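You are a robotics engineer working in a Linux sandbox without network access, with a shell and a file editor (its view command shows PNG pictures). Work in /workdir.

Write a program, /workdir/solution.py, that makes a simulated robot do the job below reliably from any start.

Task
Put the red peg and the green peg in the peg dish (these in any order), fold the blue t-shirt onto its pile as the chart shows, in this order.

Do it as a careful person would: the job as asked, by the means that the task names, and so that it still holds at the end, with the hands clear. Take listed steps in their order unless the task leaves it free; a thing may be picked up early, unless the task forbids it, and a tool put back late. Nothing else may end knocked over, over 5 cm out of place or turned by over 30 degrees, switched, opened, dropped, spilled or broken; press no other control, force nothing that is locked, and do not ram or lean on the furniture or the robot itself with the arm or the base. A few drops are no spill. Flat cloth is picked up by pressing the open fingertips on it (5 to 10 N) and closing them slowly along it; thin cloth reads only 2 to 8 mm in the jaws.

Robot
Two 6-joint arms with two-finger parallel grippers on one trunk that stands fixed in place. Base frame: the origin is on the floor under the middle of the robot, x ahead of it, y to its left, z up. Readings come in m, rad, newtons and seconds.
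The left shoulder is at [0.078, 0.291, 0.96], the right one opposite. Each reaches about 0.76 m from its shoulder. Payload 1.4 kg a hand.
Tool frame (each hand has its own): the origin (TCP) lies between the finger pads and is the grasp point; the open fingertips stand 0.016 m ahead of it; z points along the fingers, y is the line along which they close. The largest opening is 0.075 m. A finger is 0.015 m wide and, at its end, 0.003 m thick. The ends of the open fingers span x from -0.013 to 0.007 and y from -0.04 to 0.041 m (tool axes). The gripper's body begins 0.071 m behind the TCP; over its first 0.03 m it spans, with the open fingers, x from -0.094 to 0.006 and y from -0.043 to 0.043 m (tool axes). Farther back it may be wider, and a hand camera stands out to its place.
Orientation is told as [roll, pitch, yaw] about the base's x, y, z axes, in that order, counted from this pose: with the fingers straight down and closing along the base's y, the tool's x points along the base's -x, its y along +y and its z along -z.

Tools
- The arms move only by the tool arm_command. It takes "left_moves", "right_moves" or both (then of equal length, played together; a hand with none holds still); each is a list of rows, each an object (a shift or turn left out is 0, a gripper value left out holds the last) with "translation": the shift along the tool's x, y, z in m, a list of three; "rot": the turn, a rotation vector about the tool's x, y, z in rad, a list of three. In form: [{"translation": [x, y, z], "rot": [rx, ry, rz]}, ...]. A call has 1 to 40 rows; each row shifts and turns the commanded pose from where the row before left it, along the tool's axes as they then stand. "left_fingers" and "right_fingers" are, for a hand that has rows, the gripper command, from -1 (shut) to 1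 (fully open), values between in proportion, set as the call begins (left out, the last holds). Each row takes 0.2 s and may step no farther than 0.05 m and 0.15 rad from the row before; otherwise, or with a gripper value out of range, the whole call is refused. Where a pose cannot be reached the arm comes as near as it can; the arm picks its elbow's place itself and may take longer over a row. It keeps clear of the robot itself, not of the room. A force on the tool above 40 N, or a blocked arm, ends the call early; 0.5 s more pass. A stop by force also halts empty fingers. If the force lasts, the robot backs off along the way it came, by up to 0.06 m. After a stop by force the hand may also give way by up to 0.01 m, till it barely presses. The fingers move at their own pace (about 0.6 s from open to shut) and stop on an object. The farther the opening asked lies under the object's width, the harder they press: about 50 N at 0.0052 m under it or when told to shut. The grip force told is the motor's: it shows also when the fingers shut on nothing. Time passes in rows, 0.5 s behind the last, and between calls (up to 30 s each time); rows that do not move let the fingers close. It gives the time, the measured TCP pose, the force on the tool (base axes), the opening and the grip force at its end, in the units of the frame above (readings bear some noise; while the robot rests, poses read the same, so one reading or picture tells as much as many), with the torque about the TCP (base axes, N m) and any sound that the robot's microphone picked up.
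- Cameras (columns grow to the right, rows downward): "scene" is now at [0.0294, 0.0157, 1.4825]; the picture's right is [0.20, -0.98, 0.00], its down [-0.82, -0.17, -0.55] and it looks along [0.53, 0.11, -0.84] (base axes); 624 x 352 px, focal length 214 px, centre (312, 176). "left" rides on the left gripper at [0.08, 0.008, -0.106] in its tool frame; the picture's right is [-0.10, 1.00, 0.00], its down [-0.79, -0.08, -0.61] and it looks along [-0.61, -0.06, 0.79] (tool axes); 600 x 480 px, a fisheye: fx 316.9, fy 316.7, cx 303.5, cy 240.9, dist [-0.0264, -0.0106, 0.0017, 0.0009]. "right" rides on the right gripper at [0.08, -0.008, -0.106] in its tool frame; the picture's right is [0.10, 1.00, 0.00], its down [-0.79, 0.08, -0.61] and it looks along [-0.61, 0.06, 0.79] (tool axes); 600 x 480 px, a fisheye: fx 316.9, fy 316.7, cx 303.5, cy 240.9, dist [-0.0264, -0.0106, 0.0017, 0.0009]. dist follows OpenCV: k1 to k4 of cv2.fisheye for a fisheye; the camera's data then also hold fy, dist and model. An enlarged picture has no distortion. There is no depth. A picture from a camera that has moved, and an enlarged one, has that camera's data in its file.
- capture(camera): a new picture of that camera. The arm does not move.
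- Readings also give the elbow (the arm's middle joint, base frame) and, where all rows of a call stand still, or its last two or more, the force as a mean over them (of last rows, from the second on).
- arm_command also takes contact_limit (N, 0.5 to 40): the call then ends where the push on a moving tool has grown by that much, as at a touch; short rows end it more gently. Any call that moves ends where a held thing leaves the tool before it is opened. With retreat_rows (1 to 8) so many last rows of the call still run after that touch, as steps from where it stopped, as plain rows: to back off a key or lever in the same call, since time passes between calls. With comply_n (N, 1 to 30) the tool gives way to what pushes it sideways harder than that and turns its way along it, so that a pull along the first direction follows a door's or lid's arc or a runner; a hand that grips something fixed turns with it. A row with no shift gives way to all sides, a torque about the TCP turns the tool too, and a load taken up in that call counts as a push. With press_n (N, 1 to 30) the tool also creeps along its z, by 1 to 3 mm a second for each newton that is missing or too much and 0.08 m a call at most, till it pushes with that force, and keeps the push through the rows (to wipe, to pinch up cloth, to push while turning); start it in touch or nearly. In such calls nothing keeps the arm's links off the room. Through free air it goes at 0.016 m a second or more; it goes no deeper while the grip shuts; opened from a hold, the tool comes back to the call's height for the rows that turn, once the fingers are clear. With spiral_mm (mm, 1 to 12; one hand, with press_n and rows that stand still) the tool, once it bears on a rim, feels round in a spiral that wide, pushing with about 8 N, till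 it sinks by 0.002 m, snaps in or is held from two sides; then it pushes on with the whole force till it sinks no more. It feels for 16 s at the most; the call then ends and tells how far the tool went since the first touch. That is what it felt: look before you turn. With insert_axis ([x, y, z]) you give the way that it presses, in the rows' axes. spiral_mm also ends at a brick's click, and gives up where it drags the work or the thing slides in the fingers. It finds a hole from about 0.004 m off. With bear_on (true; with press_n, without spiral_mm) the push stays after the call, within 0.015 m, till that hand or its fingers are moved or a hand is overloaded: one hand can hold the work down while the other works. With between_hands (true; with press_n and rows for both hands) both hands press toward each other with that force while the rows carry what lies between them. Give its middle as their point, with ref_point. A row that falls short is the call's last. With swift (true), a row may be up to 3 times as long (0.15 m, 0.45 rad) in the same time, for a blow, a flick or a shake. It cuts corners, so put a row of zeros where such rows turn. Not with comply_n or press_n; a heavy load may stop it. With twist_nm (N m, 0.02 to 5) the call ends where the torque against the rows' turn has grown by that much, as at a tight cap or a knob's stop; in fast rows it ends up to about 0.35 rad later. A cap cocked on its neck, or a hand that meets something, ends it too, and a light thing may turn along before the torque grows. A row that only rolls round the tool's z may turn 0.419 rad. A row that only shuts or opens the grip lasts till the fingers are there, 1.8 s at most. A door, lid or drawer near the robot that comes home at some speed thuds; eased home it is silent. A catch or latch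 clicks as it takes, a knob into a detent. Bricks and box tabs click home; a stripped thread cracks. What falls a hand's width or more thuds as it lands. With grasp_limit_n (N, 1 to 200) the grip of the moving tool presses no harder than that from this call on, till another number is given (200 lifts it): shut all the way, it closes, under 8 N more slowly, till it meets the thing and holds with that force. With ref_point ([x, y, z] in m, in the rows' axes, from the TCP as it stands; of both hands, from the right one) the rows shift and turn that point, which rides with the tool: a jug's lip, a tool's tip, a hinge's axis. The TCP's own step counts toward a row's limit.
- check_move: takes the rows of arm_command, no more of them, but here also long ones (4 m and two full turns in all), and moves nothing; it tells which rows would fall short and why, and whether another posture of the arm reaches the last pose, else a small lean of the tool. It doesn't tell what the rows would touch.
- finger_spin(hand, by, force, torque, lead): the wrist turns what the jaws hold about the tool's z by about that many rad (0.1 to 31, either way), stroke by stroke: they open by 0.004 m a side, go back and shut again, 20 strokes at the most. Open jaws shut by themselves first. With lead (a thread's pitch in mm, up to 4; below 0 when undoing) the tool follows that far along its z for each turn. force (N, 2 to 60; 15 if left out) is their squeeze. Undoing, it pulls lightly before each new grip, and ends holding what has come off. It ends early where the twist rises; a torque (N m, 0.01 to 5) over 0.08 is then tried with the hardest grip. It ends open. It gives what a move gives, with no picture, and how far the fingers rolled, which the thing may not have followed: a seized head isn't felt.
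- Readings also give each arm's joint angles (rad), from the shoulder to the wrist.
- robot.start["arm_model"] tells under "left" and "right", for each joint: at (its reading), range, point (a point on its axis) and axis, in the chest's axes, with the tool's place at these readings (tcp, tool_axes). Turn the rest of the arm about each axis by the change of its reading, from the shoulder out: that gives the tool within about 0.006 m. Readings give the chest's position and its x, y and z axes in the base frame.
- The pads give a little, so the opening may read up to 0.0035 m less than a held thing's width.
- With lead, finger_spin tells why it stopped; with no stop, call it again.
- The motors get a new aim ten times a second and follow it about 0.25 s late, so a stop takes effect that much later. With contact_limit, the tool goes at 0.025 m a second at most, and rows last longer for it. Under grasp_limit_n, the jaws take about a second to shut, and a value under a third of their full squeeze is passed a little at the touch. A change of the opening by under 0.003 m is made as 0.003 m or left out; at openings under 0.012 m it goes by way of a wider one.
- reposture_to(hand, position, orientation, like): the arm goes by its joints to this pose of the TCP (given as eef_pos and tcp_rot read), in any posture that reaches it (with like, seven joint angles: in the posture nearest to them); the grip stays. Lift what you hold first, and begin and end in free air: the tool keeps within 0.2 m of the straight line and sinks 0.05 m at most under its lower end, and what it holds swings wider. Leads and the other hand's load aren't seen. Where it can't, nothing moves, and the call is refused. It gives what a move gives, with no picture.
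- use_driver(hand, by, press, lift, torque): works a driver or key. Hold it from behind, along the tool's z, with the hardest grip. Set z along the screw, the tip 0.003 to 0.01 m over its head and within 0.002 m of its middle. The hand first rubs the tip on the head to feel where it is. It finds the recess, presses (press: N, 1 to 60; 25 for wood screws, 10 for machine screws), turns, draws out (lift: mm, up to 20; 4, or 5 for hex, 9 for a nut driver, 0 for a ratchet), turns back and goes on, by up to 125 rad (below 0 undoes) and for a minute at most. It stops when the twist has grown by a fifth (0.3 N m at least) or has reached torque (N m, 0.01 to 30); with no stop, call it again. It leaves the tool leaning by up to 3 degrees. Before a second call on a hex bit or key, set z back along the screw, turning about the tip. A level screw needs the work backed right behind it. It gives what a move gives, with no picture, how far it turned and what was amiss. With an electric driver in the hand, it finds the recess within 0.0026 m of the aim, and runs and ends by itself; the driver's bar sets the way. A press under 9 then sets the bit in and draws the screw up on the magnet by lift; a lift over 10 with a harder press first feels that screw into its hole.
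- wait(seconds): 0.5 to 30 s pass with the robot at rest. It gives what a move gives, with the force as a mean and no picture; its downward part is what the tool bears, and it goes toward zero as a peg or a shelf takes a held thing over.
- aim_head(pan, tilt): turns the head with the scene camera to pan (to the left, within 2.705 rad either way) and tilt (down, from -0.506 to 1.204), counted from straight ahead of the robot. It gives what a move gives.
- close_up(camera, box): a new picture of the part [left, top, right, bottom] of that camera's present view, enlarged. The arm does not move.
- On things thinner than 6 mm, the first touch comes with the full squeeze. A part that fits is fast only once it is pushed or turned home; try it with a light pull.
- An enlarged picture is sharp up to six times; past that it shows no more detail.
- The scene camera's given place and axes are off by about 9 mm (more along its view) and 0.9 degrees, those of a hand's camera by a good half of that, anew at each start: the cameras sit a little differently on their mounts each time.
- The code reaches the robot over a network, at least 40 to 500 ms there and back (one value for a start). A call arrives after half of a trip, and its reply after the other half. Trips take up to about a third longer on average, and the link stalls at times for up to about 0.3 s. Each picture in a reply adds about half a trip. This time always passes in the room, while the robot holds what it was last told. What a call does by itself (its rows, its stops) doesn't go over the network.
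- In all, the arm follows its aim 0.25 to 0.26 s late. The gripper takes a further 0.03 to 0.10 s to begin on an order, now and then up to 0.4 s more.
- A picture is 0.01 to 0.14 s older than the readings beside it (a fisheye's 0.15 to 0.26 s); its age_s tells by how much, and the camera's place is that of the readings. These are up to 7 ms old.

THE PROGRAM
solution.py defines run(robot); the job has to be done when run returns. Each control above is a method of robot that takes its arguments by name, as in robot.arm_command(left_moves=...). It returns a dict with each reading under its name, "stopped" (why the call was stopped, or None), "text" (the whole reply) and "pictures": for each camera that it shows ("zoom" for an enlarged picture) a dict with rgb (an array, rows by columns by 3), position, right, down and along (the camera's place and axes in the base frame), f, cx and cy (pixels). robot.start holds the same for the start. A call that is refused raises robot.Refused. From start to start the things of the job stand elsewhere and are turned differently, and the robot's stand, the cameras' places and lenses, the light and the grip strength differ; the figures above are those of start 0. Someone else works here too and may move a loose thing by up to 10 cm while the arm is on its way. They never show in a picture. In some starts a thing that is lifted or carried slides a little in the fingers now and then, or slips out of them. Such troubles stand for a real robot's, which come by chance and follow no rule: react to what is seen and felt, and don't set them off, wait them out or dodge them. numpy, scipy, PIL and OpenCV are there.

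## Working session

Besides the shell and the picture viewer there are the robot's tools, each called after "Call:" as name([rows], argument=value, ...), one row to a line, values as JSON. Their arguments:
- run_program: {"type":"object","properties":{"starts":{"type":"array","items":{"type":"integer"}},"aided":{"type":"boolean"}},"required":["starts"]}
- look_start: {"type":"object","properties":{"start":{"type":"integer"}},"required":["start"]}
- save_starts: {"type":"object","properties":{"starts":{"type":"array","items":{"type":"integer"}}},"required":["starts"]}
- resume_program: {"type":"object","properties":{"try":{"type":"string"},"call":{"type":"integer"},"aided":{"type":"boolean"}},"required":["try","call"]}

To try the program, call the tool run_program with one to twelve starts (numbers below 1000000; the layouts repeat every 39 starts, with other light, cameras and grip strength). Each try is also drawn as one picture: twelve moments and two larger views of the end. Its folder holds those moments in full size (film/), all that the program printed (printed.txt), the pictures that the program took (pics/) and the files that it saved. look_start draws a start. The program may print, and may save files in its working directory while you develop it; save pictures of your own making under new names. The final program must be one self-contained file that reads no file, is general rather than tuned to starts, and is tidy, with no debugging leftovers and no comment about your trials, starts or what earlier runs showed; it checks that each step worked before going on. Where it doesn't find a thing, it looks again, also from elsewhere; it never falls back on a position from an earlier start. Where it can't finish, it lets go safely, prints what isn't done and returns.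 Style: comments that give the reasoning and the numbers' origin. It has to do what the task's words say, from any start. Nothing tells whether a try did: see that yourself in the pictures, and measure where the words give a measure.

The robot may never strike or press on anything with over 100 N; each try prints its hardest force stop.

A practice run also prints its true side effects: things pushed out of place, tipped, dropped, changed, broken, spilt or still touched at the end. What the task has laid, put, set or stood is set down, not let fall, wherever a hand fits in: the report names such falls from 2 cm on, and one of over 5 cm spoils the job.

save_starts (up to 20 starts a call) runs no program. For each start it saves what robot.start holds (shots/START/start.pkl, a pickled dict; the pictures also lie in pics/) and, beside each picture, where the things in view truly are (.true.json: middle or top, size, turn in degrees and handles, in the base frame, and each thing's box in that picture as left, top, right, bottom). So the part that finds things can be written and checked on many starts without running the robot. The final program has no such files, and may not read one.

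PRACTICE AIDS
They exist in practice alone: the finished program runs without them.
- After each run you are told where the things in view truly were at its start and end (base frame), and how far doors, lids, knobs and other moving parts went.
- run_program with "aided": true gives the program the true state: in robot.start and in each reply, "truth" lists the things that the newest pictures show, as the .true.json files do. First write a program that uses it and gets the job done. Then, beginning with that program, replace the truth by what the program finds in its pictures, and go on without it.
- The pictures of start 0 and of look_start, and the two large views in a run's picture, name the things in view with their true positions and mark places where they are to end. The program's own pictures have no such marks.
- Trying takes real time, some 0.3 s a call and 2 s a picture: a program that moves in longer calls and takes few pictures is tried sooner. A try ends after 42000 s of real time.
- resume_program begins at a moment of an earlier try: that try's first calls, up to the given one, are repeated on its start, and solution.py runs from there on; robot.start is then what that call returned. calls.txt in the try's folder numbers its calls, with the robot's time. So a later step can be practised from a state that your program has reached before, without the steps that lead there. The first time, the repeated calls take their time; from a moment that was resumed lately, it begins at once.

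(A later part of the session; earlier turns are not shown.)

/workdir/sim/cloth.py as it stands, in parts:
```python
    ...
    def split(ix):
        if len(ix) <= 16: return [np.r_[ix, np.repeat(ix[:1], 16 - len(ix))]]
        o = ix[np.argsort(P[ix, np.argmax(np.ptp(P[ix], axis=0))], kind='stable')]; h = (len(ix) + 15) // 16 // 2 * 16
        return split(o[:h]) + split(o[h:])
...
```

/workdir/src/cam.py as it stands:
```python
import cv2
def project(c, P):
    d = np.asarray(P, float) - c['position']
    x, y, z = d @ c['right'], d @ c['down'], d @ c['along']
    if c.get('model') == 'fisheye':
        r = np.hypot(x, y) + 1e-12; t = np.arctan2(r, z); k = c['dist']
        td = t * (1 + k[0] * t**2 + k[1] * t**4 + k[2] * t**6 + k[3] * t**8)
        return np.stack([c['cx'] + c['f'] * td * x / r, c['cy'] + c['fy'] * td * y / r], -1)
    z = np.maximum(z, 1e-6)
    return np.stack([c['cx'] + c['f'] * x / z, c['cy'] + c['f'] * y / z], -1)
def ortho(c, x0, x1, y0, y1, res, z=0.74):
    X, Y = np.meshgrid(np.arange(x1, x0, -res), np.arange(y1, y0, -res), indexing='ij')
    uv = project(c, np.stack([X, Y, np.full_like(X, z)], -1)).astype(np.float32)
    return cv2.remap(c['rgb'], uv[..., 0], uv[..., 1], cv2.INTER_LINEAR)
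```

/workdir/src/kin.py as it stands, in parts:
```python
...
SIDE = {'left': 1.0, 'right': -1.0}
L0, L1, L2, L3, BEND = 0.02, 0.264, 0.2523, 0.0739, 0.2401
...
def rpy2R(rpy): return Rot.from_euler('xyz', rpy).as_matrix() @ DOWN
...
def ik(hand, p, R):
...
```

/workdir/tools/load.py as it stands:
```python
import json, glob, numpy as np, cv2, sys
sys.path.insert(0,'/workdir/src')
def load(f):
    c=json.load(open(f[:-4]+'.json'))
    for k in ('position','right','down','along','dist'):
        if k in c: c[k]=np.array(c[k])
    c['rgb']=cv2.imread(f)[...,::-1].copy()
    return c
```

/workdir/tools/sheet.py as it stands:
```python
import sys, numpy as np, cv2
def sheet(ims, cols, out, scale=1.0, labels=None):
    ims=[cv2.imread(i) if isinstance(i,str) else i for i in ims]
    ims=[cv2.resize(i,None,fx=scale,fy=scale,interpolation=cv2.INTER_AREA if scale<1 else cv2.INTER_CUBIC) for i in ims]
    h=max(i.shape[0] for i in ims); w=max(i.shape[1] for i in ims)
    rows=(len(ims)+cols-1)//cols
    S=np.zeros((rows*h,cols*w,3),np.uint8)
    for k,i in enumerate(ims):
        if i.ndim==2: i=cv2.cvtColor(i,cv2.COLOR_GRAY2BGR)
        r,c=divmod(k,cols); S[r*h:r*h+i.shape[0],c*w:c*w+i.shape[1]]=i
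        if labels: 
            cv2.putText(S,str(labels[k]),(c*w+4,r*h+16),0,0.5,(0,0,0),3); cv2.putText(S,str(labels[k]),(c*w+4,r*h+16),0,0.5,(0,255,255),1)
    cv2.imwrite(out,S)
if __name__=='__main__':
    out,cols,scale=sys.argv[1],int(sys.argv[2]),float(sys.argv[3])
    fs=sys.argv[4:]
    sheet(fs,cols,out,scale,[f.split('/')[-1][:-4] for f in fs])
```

```bash
cd /workdir; grep -A3 CHECK runs/009_start7/log.txt | cut -c1-420 | sed -n '1,5p;110,116p'; grep -h '!!' runs/009*/log.txt | sed 's/[0-9.-]\+/N/g' | sort | uniq -c | sort -rn | cut -c1-220 | head; cat > tools/stiff.py <<'EOF'
import pickle,glob,sys,numpy as np
sys.path.insert(0,'src'); from kin import *
np.set_printoptions(precision=3,suppress=True,linewidth=200)
def jac(h,p,R):
    q=ik(h,p,R); M=[]
    for k in range(6):
        d=np.zeros(6); d[k]=1e-5; M.append((ik(h,p+d[:3],Rot.from_rotvec(d[3:]).as_matrix()@R)-q)/1e-5)
    return np.linalg.inv(np.array(M).T)
A=[]
for f in glob.glob('runs/009*/D.pkl'):
    D=pickle.load(open(f,'rb')); S={}
    for k,d in enumerate(D):
        for h in d['hands']:
            p,R=np.array(d[h+'_eef_pos']),rpy2R(d[h+'_tcp_rot']); e=ik(h,*d['cmd'][h])-ik(h,p,R); J=jac(h,p,R); tau=-J.T@np.r_[d[h+'_contact_force'],d[h+'_ft_torque']]
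            A.append((f,h,d['tag'],e,tau,p-d['cmd'][h][0],np.array(d[h+'_contact_force'])))
for f in sorted({a[0] for a in A}):
  for h in SIDE:
    B=[a for a in A if a[0]==f and a[1]==h]; E=np.array([a[3] for a in B]); T=np.array([a[4] for a in B])
    if len(B)<8: continue
    fr=np.array([a[2] in('high','hover','up','park') for a in B])
    print(f[8:16],h[0],'K',np.array([np.polyfit(E[:,j],T[:,j],1)[0] for j in range(6)]).round(0),'cor',np.array([np.corrcoef(E[:,j],T[:,j])[0,1] for j in range(6)]).round(2),'free |e| max',(abs(E[fr]).max(0)*1000).round(0))
for a in [a for a in A if 'start7' in a[0]][2:22]: print(a[1],a[2].ljust(7),(a[3]*1000).round(0),a[4].round(2),(a[5]*1000).round(1),a[6])
EOF
python3 tools/stiff.py
```

```text
CHECK {'stopped': None, 'text': "right hand would fall short: row 1, 2 (row 1: the arm would meet the robot's body; short by 0.044 m and 0.07 rad; another posture of the arm reaches the last pose)", 'right hand would fall short': "row 1, 2 (row 1: the arm would meet the robot's body; short by 0.044 m and 0.07 rad; another posture of the arm reaches the last pose)", 'truth': [{'name': 'peg', 'centre': [0.386, 0.133, 0
CHECK {'text': 'left hand would fall short: row 1, 2 (row 1: the arm would meet the other arm; short by 0.146 m and 0.122 rad; no clear posture reaches the last pose from here)'}
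CHECK {'text': 'right hand would fall short: row 1, 2 (row 1: joint 6 at its end (1 is at the shoulder); short by 0.626 m and 2.339 rad; no clear posture reaches the last pose from here)'}
CHECK {'text': 'left hand would fall short: row 1, 2 (row 1: the arm would meet the other arm; short by 0.292 m and 1.117 rad; no clear posture reaches the last pose from here; it does with the tool turned by [-0.122, 0.209, -0.105] rad about the base axes)'}
CHECK {'text': 'right hand would fall short: row 1, 2 (row 1: joint 6 at its end (1 is at the shoulder); short by 0.805 m and 1.623 rad; no clear posture reaches the last pose from here)'}
CHECK {'text': 'right hand would fall short: row 1, 2 (row 1: joint 6 at its end (1 is at the shoulder); short by 0.542 m and 1.152 rad; another posture of the arm reaches the last pose)'}
CHECK {'text': 'left hand would fall short: row 1, 2 (row 1: the arm would meet the other arm; short by 0.024 m and 0.14 rad; no clear posture reaches the last pose from here)\nright hand would fall short: row 1, 2 (row 1: joint 6 at its end (1 is at the shoulder); short by 0.341 m and 1.553 rad; no clear posture reaches the last pose from here; it does with the tool turned by [0.175, 0.489, -0.017] rad about the bas
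CHECK {'text': 'left hand would fall short: row 2 (row 2: the arm would meet the other arm; short by 0.018 m and 0.0 rad; no clear posture reaches the last pose from here; it does with the tool turned by [-0.244, 0.087, 0.0] rad about the base axes)\nright hand would fall short: row 1, 2 (row 1: joint 6 at its end (1 is at the shoulder); short by 0.411 m and 0.89 rad; no clear posture reaches the last pose from here;
CHECK {'text': "right hand would fall short: row 1, 2 (row 1: the arm would meet the robot's body; short by 0.289 m and 0.401 rad; no clear posture reaches the last pose from here)"}
CHECK {'text': 'right hand would fall short: row 1, 2 (row 1: joint 6 at its end (1 is at the shoulder); short by 0.359 m and 2.827 rad; no clear posture reaches the last pose from here; it does with the tool turned by [0.175, -0.14, -0.14] rad about the base axes)'}
CHECK {'text': 'left hand would fall short: row 1, 2 (row 1: the arm would meet the other arm; short by 0.113 m and 0.908 rad; no clear posture reaches the last pose from here)\nright hand would fall short: row 1, 2 (row 1: joint 6 at its end (1 is at the shoulder); short by 0.421 m and 2.566 rad; another posture of the arm reaches the last pose)'}
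CHECK {'text': 'right hand would fall short: row 1, 2 (row 1: joint 6 at its end (1 is at the shoulder); short by 0.46 m and 2.531 rad; another posture of the arm reaches the last pose)'}
     12    !! right hand out of reach, approached as far as the arm can: row N (row N: joint N at its end (N is at the shoulder); short by N m and N rad)
     10    !! left hand out of reach, approached as far as the arm can: row N (row N: joint N at its end (N is at the shoulder); short by N m and N rad)
      2    !! right hand out of reach, approached as far as the arm can: row N (row N: the arm would meet the robot's body; short by N m and N rad)
      1    !! left hand out of reach, approached as far as the arm can: row N (row N: joint N, N at its end (N is at the shoulder); short by N m and N rad)
_start1/ r K [41. 54. 45.  5.  3.  5.] cor [0.49 0.86 0.57 0.21 0.23 0.32] free |e| max [ 9. 25. 34. 24. 21. 12.]
_start10 l K [-0.  0. -0.  0. -0.  0.] cor [-0.3   0.02 -0.18  0.08 -0.29  0.18] free |e| max [1076. 1476. 1235.  985.  515. 3449.]
_start10 r K [30. 71. 66.  3.  2.  8.] cor [0.37 0.92 0.79 0.23 0.21 0.6 ] free |e| max [ 8. 21. 26. 21. 14.  9.]
_start14 l K [49. 76. 44. -2.  7.  6.] cor [ 0.56  0.88  0.77 -0.1   0.5   0.48] free |e| max [ 8. 19. 44. 28. 11. 14.]
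_start14 r K [-0.  0. -0. -0.  0.  0.] cor [-0.1   0.13 -0.22 -0.24  0.11  0.31] free |e| max [ 907.  765. 1048.  931.  666. 3362.]
_start7/ l K [37. 65. 48.  5. -6.  6.] cor [ 0.33  0.89  0.81  0.32 -0.35  0.56] free |e| max [ 8. 21. 48. 30. 12. 12.]
_start7/ r K [-0. -1.  0.  2.  0.  0.] cor [-0.15 -0.08  0.01  0.39  0.04  0.17] free |e| max [1578.  367.  473.  281.  369. 2440.]
_start9/ l K [26. 66. 34. -2.  2.  8.] cor [ 0.38  0.81  0.53 -0.1   0.18  0.67] free |e| max [15. 31. 45. 29. 14. 12.]
_start9/ r K [43. 51. 33. 14.  6.  6.] cor [0.56 0.89 0.72 0.66 0.52 0.59] free |e| max [ 9. 27. 32. 20. 16. 16.]
left high    [  2.  21. -25.  24.   7. -10.] [ 0.32 -0.89 -1.59 -1.09  0.17 -0.26] [-0.5 -0.4  1.5] [-4.5  2.4 -1.7]
left hover   [ -1.  10.   7.  -6.   9. -12.] [-0.01  0.46  0.56  0.24 -0.04  0.06] [ 1.3 -2.9  5.3] [ 1.4 -0.6  0.7]
left press1  [ -2.  29.   6. -23.   6. -12.] [-0.85  2.67  1.37 -0.01 -0.02  0.  ] [ 1.4 -2.9 13.3] [-0.8 -1.7  6.2]
left press2  [ -1.  49.   9. -46.   3. -12.] [-0.26  2.43  0.42 -0.82 -0.21 -0.16] [ 1.6 -2.4 22.7] [-3.1  0.5  7.3]
left shut    [ -2.  49.   9. -46.  -1. -13.] [-0.91  3.13  1.14 -0.51 -0.06 -0.12] [ 1.9 -2.2 22.9] [-2.4 -1.4  8.3]
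left up      [ -1.   4. -48.  30.  -0. -10.] [ 0.58 -1.09 -1.54 -0.88  0.04 -0.17] [ -4.7   2.3 -10.2] [-3.5  2.8 -2.2]
left high    [  2. -15.  -1.  -8.  10.  11.] [ 0.3  -0.3  -0.35 -0.19 -0.06  0.08] [-2.2  2.4 -7.4] [ 0.   1.1 -0.6]
left hover   [-0. 11.  8. -8. 10.  7.] [-0.33  0.52  0.26 -0.04  0.14  0.04] [ 0.5 -2.7  6.6] [-0.4 -0.4  1.3]
left press1  [ -1.  31.   5. -22.   9.   7.] [-0.16  3.16  1.21 -0.34 -0.04  0.05] [ 0.8 -3.1 14.8] [-1.5  1.1  7.9]
left press2  [ -1.  51.  10. -46.   8.   7.] [ 0.19  4.13  2.02 -0.09 -0.15  0.08] [ 0.7 -3.3 24.4] [0.  0.6 9.7]
left shut    [ -1.  50.  10. -55. -11.   6.] [-0.43  3.62  1.47 -0.35  0.09  0.04] [ 1.6  0.4 24. ] [-1.8  0.6  9. ]
left up      [  2.  -8. -31.  22.  -7.   8.] [ 0.09 -0.82 -0.99 -0.56 -0.04  0.06] [ -0.3   3.7 -11.5] [-1.5  1.9 -1.6]
left high    [ -6.  18. -25.  24.  -8. -11.] [-0.1   0.08  0.14  0.09  0.08 -0.03] [-1.  -1.1  1.3] [ 0.1 -0.6  0.2]
left hover   [ -7.  19.  -4.  -1.  -8. -10.] [-0.21  0.52  0.4   0.05  0.1  -0.04] [-0.5 -2.1  7. ] [ 0.1 -0.9  1.2]
left press1  [ -6.  30.   4. -21.  -6. -10.] [-0.01  2.3   0.74 -0.38  0.08 -0.06] [ 0.2 -2.6 13.3] [-1.3  1.3  6.1]
left press2  [ -6.  50.   8. -45.  -5.  -9.] [-0.48  3.08  0.34 -1.13  0.26 -0.19] [ 0.3 -2.6 22.7] [-4.1  2.7  9.4]
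left shut    [ -4.  50.   7. -29.  -2.  -5.] [-0.23  3.21  1.18 -0.48  0.22 -0.08] [ 3.2 -5.2 22.8] [-1.5  0.9  8.5]
left up      [ -0. -14. -25.  24.  -1.  -1.] [-0.55 -1.16 -0.93 -0.25  0.16 -0.06] [ -1.1   1.  -12.2] [-1.7 -0.1 -2.6]
left high    [ -6. -13.  -1.   6.   5.   9.] [-0.22  0.21  1.14  0.81  0.18 -0.01] [-0.  -2.  -3.7] [ 3.3 -1.6  0.2]
left hover   [-6.  7. -1.  1.  6.  5.] [ 0.08  0.28 -0.14 -0.36 -0.06  0.02] [ 0.9 -2.8  1.5] [-0.7  0.5  2.1]
```

```bash
cd /workdir; python3 - <<'EOF'
import sys,glob,pickle; sys.path.insert(0,'tools'); sys.path.insert(0,'src')
from load import load; from sheet import sheet
from kin import *
import numpy as np, cv2
exec(open('src/cam.py').read())
I=[]
for n in (7,9):
  D=[d for d in pickle.load(open(f'runs/009_start{n}/D.pkl','rb')) if d['tag'] in('hover','shut')]
  Z=sorted(glob.glob(f'runs/009_start{n}/pics/*_zoom.png'))[1:]; Hh=sorted(glob.glob(f'runs/009_start{n}/pics/*_left.png')+glob.glob(f'runs/009_start{n}/pics/*_right.png'))[2:]
  for k in (0,3,4,9,10,13):
    d=D[k]; h=d['hands'][0]; p,R=np.array(d[h+'_eef_pos']),rpy2R(d[h+'_tcp_rot']); w=d[h+'_gripper_width']; row=[]
    for f in (Z[k],Hh[k]):
        c=load(f); im=c['rgb'][...,::-1].copy()
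        for s in (-1,1):
            for x in (-0.003,):
                u=project(c,p+R@[x,s*w/2,0.016]); cv2.circle(im,(int(u[0]),int(u[1])),3,(0,0,255),-1)
        row.append(im[:352,162:462] if 'zoom' in f else im[100:452,150:450])
    I.append(np.hstack(row))
sheet(I,3,'view/a.png')
EOF
```

```text
(no output)
```

View /workdir/view/a.png

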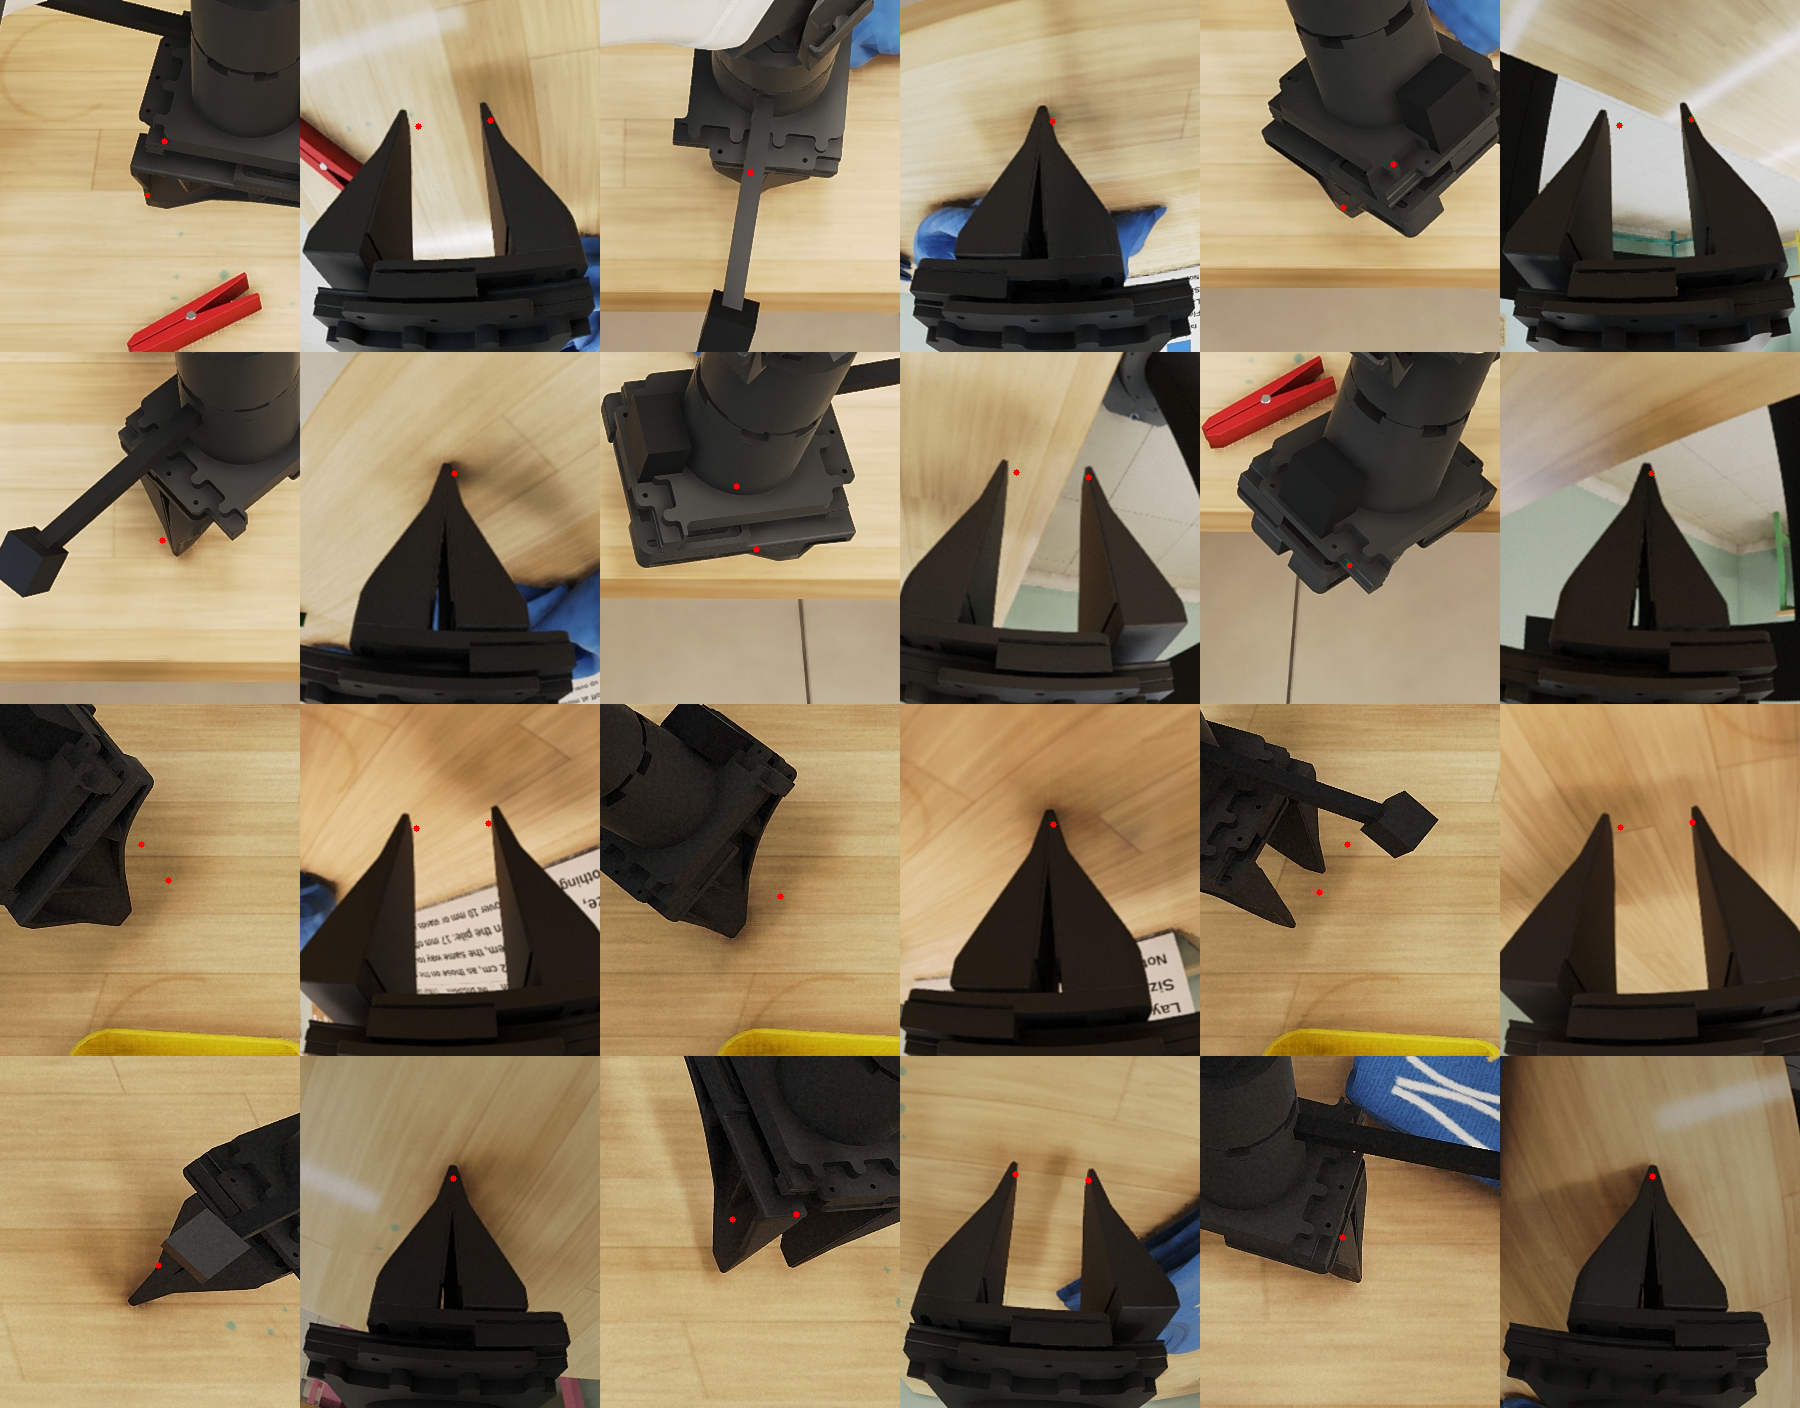

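```bash
cd /workdir; python3 - <<'EOF'
import sys,glob,re; sys.path.insert(0,'tools')
from sheet import sheet
import cv2,numpy as np
I=[];L=[]
for r,pairs in (('007_start38',[(29,32,'right'),(47,50,'left')]),('007_start5',[(22,25,'right'),(39,42,'left')]),('007_start32',[(27,30,'right'),(41,44,'left')]),('007_start25',[(22,25,'right'),(42,45,'left')]),('006_start25',[(28,32,'left'),(29,33,'right')]),('006_start2',[(28,32,'left'),(29,33,'right')])):
    for a,b,h in pairs:
        ims=[cv2.imread(f'runs/{r}/pics/{k:03d}_{h}.png') for k in (a,b)]
        if any(i is None for i in ims): continue
        I.append(np.hstack([i[110:330,190:420] for i in ims])); L.append(f'{r[:3]}/{r[9:]} {a}')
sheet(I,3,'view/a.png',1.3,L)
EOF
for r in 007_start38 007_start5 007_start32 007_start25; do echo $r; grep -A1 -E "rows 1 .* -1$" runs/$r/log.txt | grep -oE "(left|right) p=.*" | tail -3 | cut -c1-200; done
```

```text
007_start38
left p=[0.3995 0.052  0.7579] err=[ 9.7 -9.1 23. ] rerr=[-2.2 -1.9  0.1] F=[-1.6, 0.8, 8.6] T=[-0.03, 0.01, 0.02] w=0.0022 gf=51.5
right p=[ 0.5015 -0.1855  0.7576] err=[ 2.9  5.1 22.7] rerr=[ 0.9 -0.7 -0.1] F=[-0.9, 1.4, 9.5] T=[0.02, 0.06, 0.0] w=0.0025 gf=8.9
left p=[ 0.479  -0.1691  0.7663] err=[11.  -9.5 31.3] rerr=[-2.5 -2.8  0.2] F=[-0.8, -0.1, 5.8] T=[0.01, 0.05, -0.04] w=0.0013 gf=1.2
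007_start5
left p=[0.4478 0.2307 0.7569] err=[ 6.4 -6.1 15. ] rerr=[-1.2 -1.2 -0.1] F=[0.5, -1.2, 9.1] T=[-0.03, 0.1, 0.0] w=0.0023 gf=56.7
right p=[ 0.4589 -0.0468  0.7629] err=[ 7.6  3.5 21. ] rerr=[ 0.8 -1.4 -0.3] F=[-0.9, -0.2, 4.2] T=[-0.02, 0.06, 0.0] w=0.0029 gf=57.6
left p=[ 0.3493 -0.0433  0.8426] err=[-12.7  38.4 100.7] rerr=[-0.4 -0.7  1.3] F=[-1.3, 1.1, 0.1] T=[0.01, -0.05, 0.01] w=0.0 gf=42.3
007_start32
left p=[0.0452 0.0203 0.8775] err=[-300.2  -81.   142.6] rerr=[ -0.7   0.8 -40. ] F=[0.3, 1.9, -0.6] T=[-0.02, 0.05, 0.0] w=0.0 gf=40.2
right p=[ 0.4279 -0.0199  0.7702] err=[11.5 11.4 35.3] rerr=[ 3.2 -2.3  0.1] F=[-1.2, -0.3, 11.6] T=[0.02, 0.04, 0.02] w=0.0044 gf=18.1
left p=[0.2986 0.0251 0.8489] err=[-83.4  10.3 114. ] rerr=[-5.  -0.2 10.8] F=[-1.2, 0.8, -0.2] T=[0.07, -0.03, 0.03] w=0.0 gf=40.3
007_start25
left p=[0.4503 0.2549 0.7559] err=[ 7.3 -5.6 21. ] rerr=[-1.2 -1.7 -0.2] F=[-2.0, 0.0, 9.7] T=[-0.02, 0.03, 0.02] w=0.0022 gf=59.1
right p=[ 0.5021 -0.0932  0.777 ] err=[ 4.2 -2.2 42.1] rerr=[-0.2 -1.  -0.6] F=[-0.1, -1.0, 0.5] T=[-0.03, 0.01, -0.04] w=0.0 gf=45.3
left p=[0.5436 0.3042 0.7639] err=[10.   3.5 29. ] rerr=[ 0.8 -2.2  0.6] F=[-4.0, -0.2, 8.3] T=[0.04, 0.01, 0.0] w=0.0006 gf=1.9
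```

View /workdir/view/a.png

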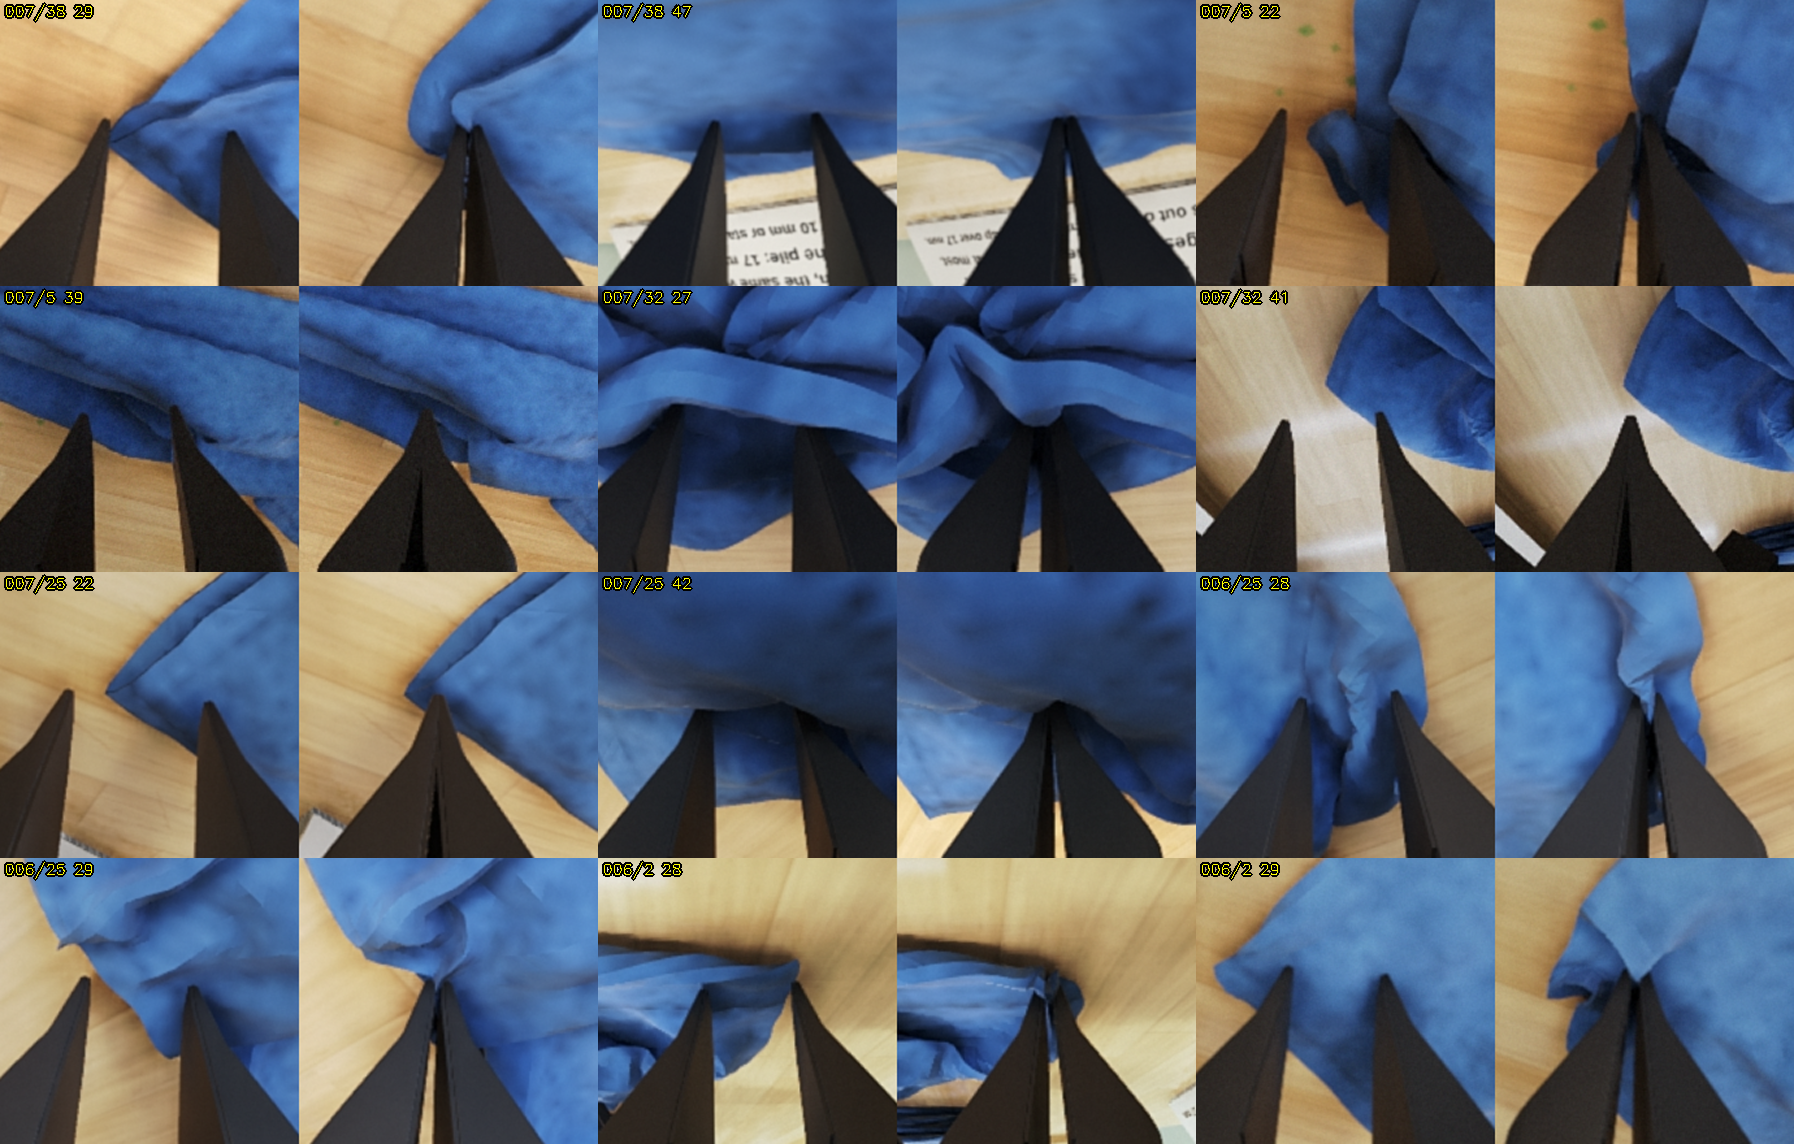

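```bash
cd /workdir; cat > tools/coll.py <<'EOF'
import pickle,glob,sys,re,numpy as np
sys.path.insert(0,'src'); from kin import *
np.set_printoptions(precision=3,suppress=True,linewidth=200)
TOOL=np.array([[0,0,0,.014],[-.008,0,-.025,.025],[-.025,0,-.05,.035]]+[[x,y,-.085,.022] for x in(-.078,-.044,-.01) for y in(-.028,.028)]+[[-.044,0,-.125,.034],[-.044,0,-.166,.038],[.08,0,-.106,.016],[.05,0,-.115,.01],[.02,0,-.125,.01]])
def balls(h,p,R):
    q=ik(h,p,R); s=SIDE[h]; a=-s*q[0]; u=np.array([np.cos(a),np.sin(a),0]); d=lambda t:np.sin(t)*u+[0,0,np.cos(t)]
    sh=np.array([.06,.3*s,.96])+L0*u; el=sh+L1*d(q[1]); wp=el+L2*d(q[1]+q[2]-BEND)
    return np.r_[np.c_[p+TOOL[:,:3]@R.T,TOOL[:,3]],[[*(el+(wp-el)*k),.04] for k in np.linspace(0,1,6)]]
def gap(A,B): D=np.linalg.norm(A[:,None,:3]-B[None,:,:3],axis=2)-A[:,3:]-B[:,3]; return D.min(),np.unravel_index(D.argmin(),D.shape)
def body(A,zl=0.87):
    lo,hi=np.array([-.3,-.41,zl]),np.array([.157,.41,.893]); D=np.linalg.norm(A[:,:3]-np.clip(A[:,:3],lo,hi),axis=1)-A[:,3]; return D.min(),D.argmin()
ok1=[];ok2=[];b1=[];b2=[]
for f in glob.glob('runs/009*/Q.pkl'):
    for goal,cmd,t in pickle.load(open(f,'rb')):
        if 'short' not in t:
            B={h:balls(h,*g[-1]) for h,g in goal.items()}
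            for h in B: ok1.append((*body(B[h]),B[h][body(B[h])[1]]))
            if len(B)==2: ok2.append(gap(*B.values())[0])
            continue
        L=t.split('\n'); m=[re.match(r"(\w+) hand would fall short: row 2 \(row 2: the arm would meet the (\w+).*?short by ([\d.]+) m and ([\d.]+)",l) for l in L]
        if not all(m) or any(float(k[4])>0.05 for k in m): continue
        P={h:g[-1] for h,g in goal.items()}
        for k in m:
            g=goal[k[1]]; d=g[0][0]-g[1][0]; P[k[1]]=(g[1][0]+d/np.linalg.norm(d)*float(k[3]),g[1][1])
        if any(ik(h,*P[h]) is None for h in P): continue
        B={h:balls(h,*P[h]) for h in P}
        if m[0][2]=='robot': A=B[m[0][1]]; b1.append((*body(A),A[body(A)[1]],P[m[0][1]][0]))
        elif len(B)==2: b2.append(gap(*B.values()))
print('ok body',[(round(a[0],3),int(a[1])) for a in sorted(ok1,key=lambda a:a[0])[:12]],len(ok1))
print('ok arms',np.sort(ok2)[:15],len(ok2))
for a in sorted(b1,key=lambda a:a[0])[::2]: print('body',round(a[0],3),a[1],a[2],a[3])
print([(round(float(a[0]),3),*map(int,a[1])) for a in sorted(b2)])
EOF
python3 tools/coll.py
```

```text
ok body [(np.float64(-0.028), 2), (np.float64(-0.016), 11), (np.float64(-0.016), 11), (np.float64(-0.016), 11), (np.float64(-0.015), 11), (np.float64(-0.014), 11), (np.float64(-0.013), 11), (np.float64(-0.012), 11), (np.float64(-0.012), 11), (np.float64(-0.011), 11), (np.float64(-0.011), 11), (np.float64(-0.01), 11)] 770
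ok arms [-0.041 -0.033 -0.028 -0.025 -0.025 -0.024 -0.023 -0.023 -0.022 -0.021 -0.017 -0.016 -0.015 -0.015 -0.015] 277
body -0.02 1 [ 0.162 -0.02   0.889  0.025] [ 0.169 -0.026  0.864]
body -0.019 2 [ 0.166 -0.093  0.906  0.035] [ 0.174 -0.096  0.851]
body -0.017 3 [0.162 0.141 0.882 0.022] [0.207 0.246 0.851]
body -0.016 11 [ 0.093 -0.163  0.873  0.016] [ 0.175 -0.159  0.769]
body -0.016 11 [0.091 0.03  0.885 0.016] [ 0.205 -0.015  0.834]
body -0.016 11 [0.07  0.108 0.885 0.016] [0.193 0.09  0.837]
body -0.015 4 [0.154 0.    0.9   0.022] [ 0.199 -0.058  0.807]
body -0.014 11 [0.145 0.296 0.895 0.016] [0.186 0.401 0.824]
body -0.014 6 [0.165 0.126 0.894 0.022] [0.211 0.13  0.805]
body -0.013 11 [ 0.106 -0.406  0.867  0.016] [ 0.234 -0.385  0.836]
body -0.011 7 [0.162 0.235 0.902 0.022] [0.184 0.255 0.818]
body -0.011 2 [ 0.181 -0.071  0.877  0.035] [ 0.189 -0.046  0.827]
body -0.01 12 [0.156 0.409 0.886 0.01 ] [0.155 0.503 0.803]
body -0.009 11 [0.164 0.375 0.868 0.016] [0.267 0.363 0.786]
body -0.007 2 [0.185 0.384 0.881 0.035] [0.202 0.364 0.832]
body -0.007 8 [0.172 0.224 0.888 0.022] [0.181 0.205 0.801]
body -0.006 7 [0.173 0.055 0.894 0.022] [0.186 0.103 0.819]
body -0.005 7 [0.174 0.132 0.876 0.022] [0.204 0.09  0.803]
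body -0.003 2 [0.189 0.281 0.87  0.035] [0.181 0.289 0.815]
body -0.002 11 [0.095 0.197 0.907 0.016] [0.196 0.272 0.866]
body -0.001 7 [0.165 0.429 0.895 0.022] [0.195 0.44  0.811]
body 0.0 2 [0.192 0.4   0.887 0.035] [0.179 0.41  0.833]
body 0.001 3 [0.18  0.04  0.871 0.022] [0.21  0.097 0.772]
body 0.001 1 [0.183 0.214 0.884 0.025] [0.173 0.216 0.86 ]
body 0.003 11 [ 0.138 -0.269  0.912  0.016] [ 0.201 -0.317  0.805]
body 0.003 4 [ 0.182 -0.113  0.869  0.022] [ 0.25  -0.192  0.812]
body 0.005 11 [0.095 0.223 0.914 0.016] [0.189 0.203 0.823]
body 0.005 11 [ 0.175 -0.033  0.86   0.016] [0.274 0.022 0.79 ]
body 0.008 6 [0.169 0.433 0.907 0.022] [0.231 0.375 0.855]
body 0.009 2 [ 0.194 -0.054  0.916  0.035] [ 0.208 -0.029  0.868]
body 0.011 11 [ 0.178 -0.092  0.853  0.016] [ 0.276 -0.112  0.766]
body 0.012 7 [0.191 0.402 0.895 0.022] [0.166 0.457 0.828]
body 0.013 7 [0.178 0.308 0.921 0.022] [0.212 0.32  0.838]
body 0.014 11 [ 0.183 -0.211  0.854  0.016] [ 0.295 -0.202  0.785]
body 0.017 8 [0.196 0.136 0.892 0.022] [0.213 0.091 0.816]
body 0.019 12 [ 0.174 -0.425  0.852  0.01 ] [ 0.143 -0.525  0.783]
body 0.022 10 [0.203 0.161 0.93  0.038] [0.246 0.113 0.771]
body 0.023 2 [ 0.212 -0.044  0.912  0.035] [ 0.204 -0.045  0.856]
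body 0.024 8 [ 0.203 -0.112  0.866  0.022] [ 0.219 -0.178  0.806]
body 0.026 3 [0.205 0.228 0.887 0.022] [0.221 0.242 0.771]
body 0.027 11 [ 0.152 -0.281  0.936  0.016] [ 0.223 -0.347  0.845]
body 0.027 5 [ 0.188 -0.445  0.91   0.022] [ 0.224 -0.422  0.82 ]
body 0.029 7 [0.208 0.119 0.895 0.022] [0.21  0.153 0.812]
body 0.031 5 [0.207 0.012 0.912 0.022] [ 0.211 -0.003  0.813]
body 0.042 1 [0.215 0.324 0.838 0.025] [0.201 0.31  0.822]
body 0.049 12 [0.205 0.092 0.836 0.01 ] [0.301 0.14  0.771]
body 0.195 11 [ 0.307 -0.503  1.008  0.016] [ 0.368 -0.53   0.893]
[(-0.022, 3, 3), (-0.022, 3, 4), (-0.02, 11, 2), (-0.018, 4, 11), (-0.015, 5, 3), (-0.014, 11, 8), (-0.011, 5, 4), (-0.01, 11, 2), (-0.009, 19, 17), (-0.009, 11, 10), (-0.008, 17, 19), (-0.006, 11, 4), (-0.005, 7, 8), (-0.003, 10, 4), (-0.002, 19, 16), (-0.0, 12, 12), (-0.0, 11, 12), (0.001, 10, 4), (0.002, 10, 3), (0.002, 9, 4), (0.003, 4, 4), (0.004, 11, 2), (0.004, 10, 3), (0.005, 3, 11), (0.006, 4, 6), (0.006, 4, 8), (0.006, 11, 2), (0.006, 4, 2), (0.009, 19, 19), (0.009, 11, 3), (0.01, 7, 3), (0.012, 7, 4), (0.012, 7, 11), (0.012, 13, 3), (0.014, 3, 3), (0.014, 3, 4), (0.015, 11, 3), (0.015, 19, 19), (0.016, 6, 6), (0.017, 7, 3), (0.018, 10, 19), (0.018, 10, 11), (0.018, 4, 12), (0.018, 14, 19), (0.019, 2, 11), (0.02, 11, 3), (0.02, 3, 8), (0.02, 7, 4), (0.02, 12, 3), (0.02, 4, 4), (0.021, 3, 4), (0.021, 3, 4), (0.021, 19, 19), (0.022, 12, 4), (0.023, 17, 19), (0.023, 11, 4), (0.024, 10, 4), (0.024, 7, 3), (0.024, 7, 3), (0.025, 7, 3), (0.026, 19, 19), (0.026, 5, 8), (0.028, 11, 4), (0.029, 3, 6), (0.029, 4, 8), (0.029, 7, 3), (0.03, 5, 3), (0.032, 19, 19), (0.034, 10, 4), (0.035, 11, 4), (0.038, 7, 3), (0.04, 10, 10), (0.041, 5, 4), (0.043, 11, 3), (0.044, 10, 3), (0.046, 4, 10), (0.055, 3, 10), (0.055, 4, 11),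 (0.058, 11, 10), (0.059, 11, 4), (0.065, 3, 10), (0.065, 3, 19), (0.067, 3, 10)]
```

```bash
cd /workdir; python3 - <<'EOF'
import pickle,glob,sys,numpy as np
sys.path.insert(0,'src'); sys.path.insert(0,'tools'); from kin import *
from load import load
exec(open('src/cam.py').read())
np.set_printoptions(precision=1,suppress=True,linewidth=200)
A=[]
for f in glob.glob('runs/009*/D.pkl'):
    D=pickle.load(open(f,'rb')); bad=set()
    for k,d in enumerate(D[1:],1):
        for h in d['hands']:
            if 'out of reach' in d['text']: bad.add(h)
            if h in bad or d['tag'] not in('high','hover','up','park'): continue
            m=lambda d:ik(h,np.array(d[h+'_eef_pos']),rpy2R(d[h+'_tcp_rot'])); A.append((ik(h,*d['cmd'][h])-m(d),m(d)-m(D[k-1])))
E=np.array([a[0] for a in A])*1e3; Dq=np.array([a[1] for a in A])
for j in range(6):
    print(j,[(round(E[m,j].mean()),round(E[m,j].std()),int(m.sum())) for m in (Dq[:,j]<-0.3,(Dq[:,j]<-0.02)&(Dq[:,j]>-0.3),abs(Dq[:,j])<0.02,(Dq[:,j]>0.02)&(Dq[:,j]<0.3),Dq[:,j]>0.3) if m.any()])
import pickle
for h in SIDE:
  X=[]
  for n in range(39):
    s=pickle.load(open(f'shots/{n}/start.pkl','rb')); c=s['pictures'][h]; p,R=np.array(s[h+'_eef_pos']),rpy2R(s[h+'_tcp_rot'])
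    g=c['rgb'].max(2)<60; g=cv2.morphologyEx(g.astype('u1'),cv2.MORPH_OPEN,np.ones((3,3))); row=[]
    for sg in(-1,1):
        u=project(c,p+R@[0.005,sg*0.039,0.016]); u0,v0=u.astype(int); w=g[v0-30:v0+40,u0-35:u0+35]; _,l=cv2.connectedComponents(w); l=(l==np.bincount(l[-1][l[-1]>0],minlength=2).argmax())
        v=np.flatnonzero(l.any(1))[0]; row+=[np.flatnonzero(l[v+2]).mean()+u0-35-u[0],v+v0-30-u[1]]
    X.append(row+[*((R.T@(c['position']-p))*1e3),c['f']])
  X=np.array(X); print(h,np.median(X,0),1.5*np.median(abs(X-np.median(X,0)),0),abs(X-np.median(X,0)).max(0))
print({k:v for k,v in c.items() if k!='rgb'})
EOF
```

```text
0 [(-5, 5, 7), (-4, 2, 5), (1, 4, 59), (4, 2, 9), (4, 2, 8)]
1 [(-11, 5, 9), (-11, 10, 29), (0, 14, 3), (13, 7, 35), (20, 4, 12)]
2 [(-23, 10, 17), (-14, 13, 30), (-8, 8, 4), (6, 11, 26), (9, 9, 11)]
3 [(-8, 7, 31), (5, 12, 12), (7, 9, 4), (13, 9, 10), (14, 9, 31)]
4 [(-9, 2, 6), (-10, 2, 6), (-3, 9, 60), (7, 5, 12), (5, 1, 4)]
5 [(-8, 3, 12), (-2, 3, 4), (-1, 7, 57), (2, 0, 2), (8, 5, 13)]
left [  -3.8   -2.5    2.3   -0.6   79.5    7.9 -106.   316.9] [6.5 9.2 7.9 7.2 0.6 0.7 0.2 0. ] [27.5 38.7 20.1 35.7  2.6  1.   1.9  0. ]
right [  -2.4   -0.2   -3.2    0.3   79.6   -7.8 -106.   316.9] [5.8 7.9 5.2 6.9 0.4 0.5 0.2 0. ] [20.5 30.  20.8 17.9  0.7  0.7  0.7  0. ]
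{'position': array([ 0.2, -0.2,  1.1]), 'right': array([-0.1,  1. ,  0. ]), 'down': array([0.8, 0.1, 0.6]), 'along': array([ 0.6,  0.1, -0.8]), 'f': 316.9, 'cx': 303.5, 'cy': 240.9, 'fy': 316.7, 'dist': array([-0., -0.,  0.,  0.]), 'model': 'fisheye', 'age_s': 0.22}
```

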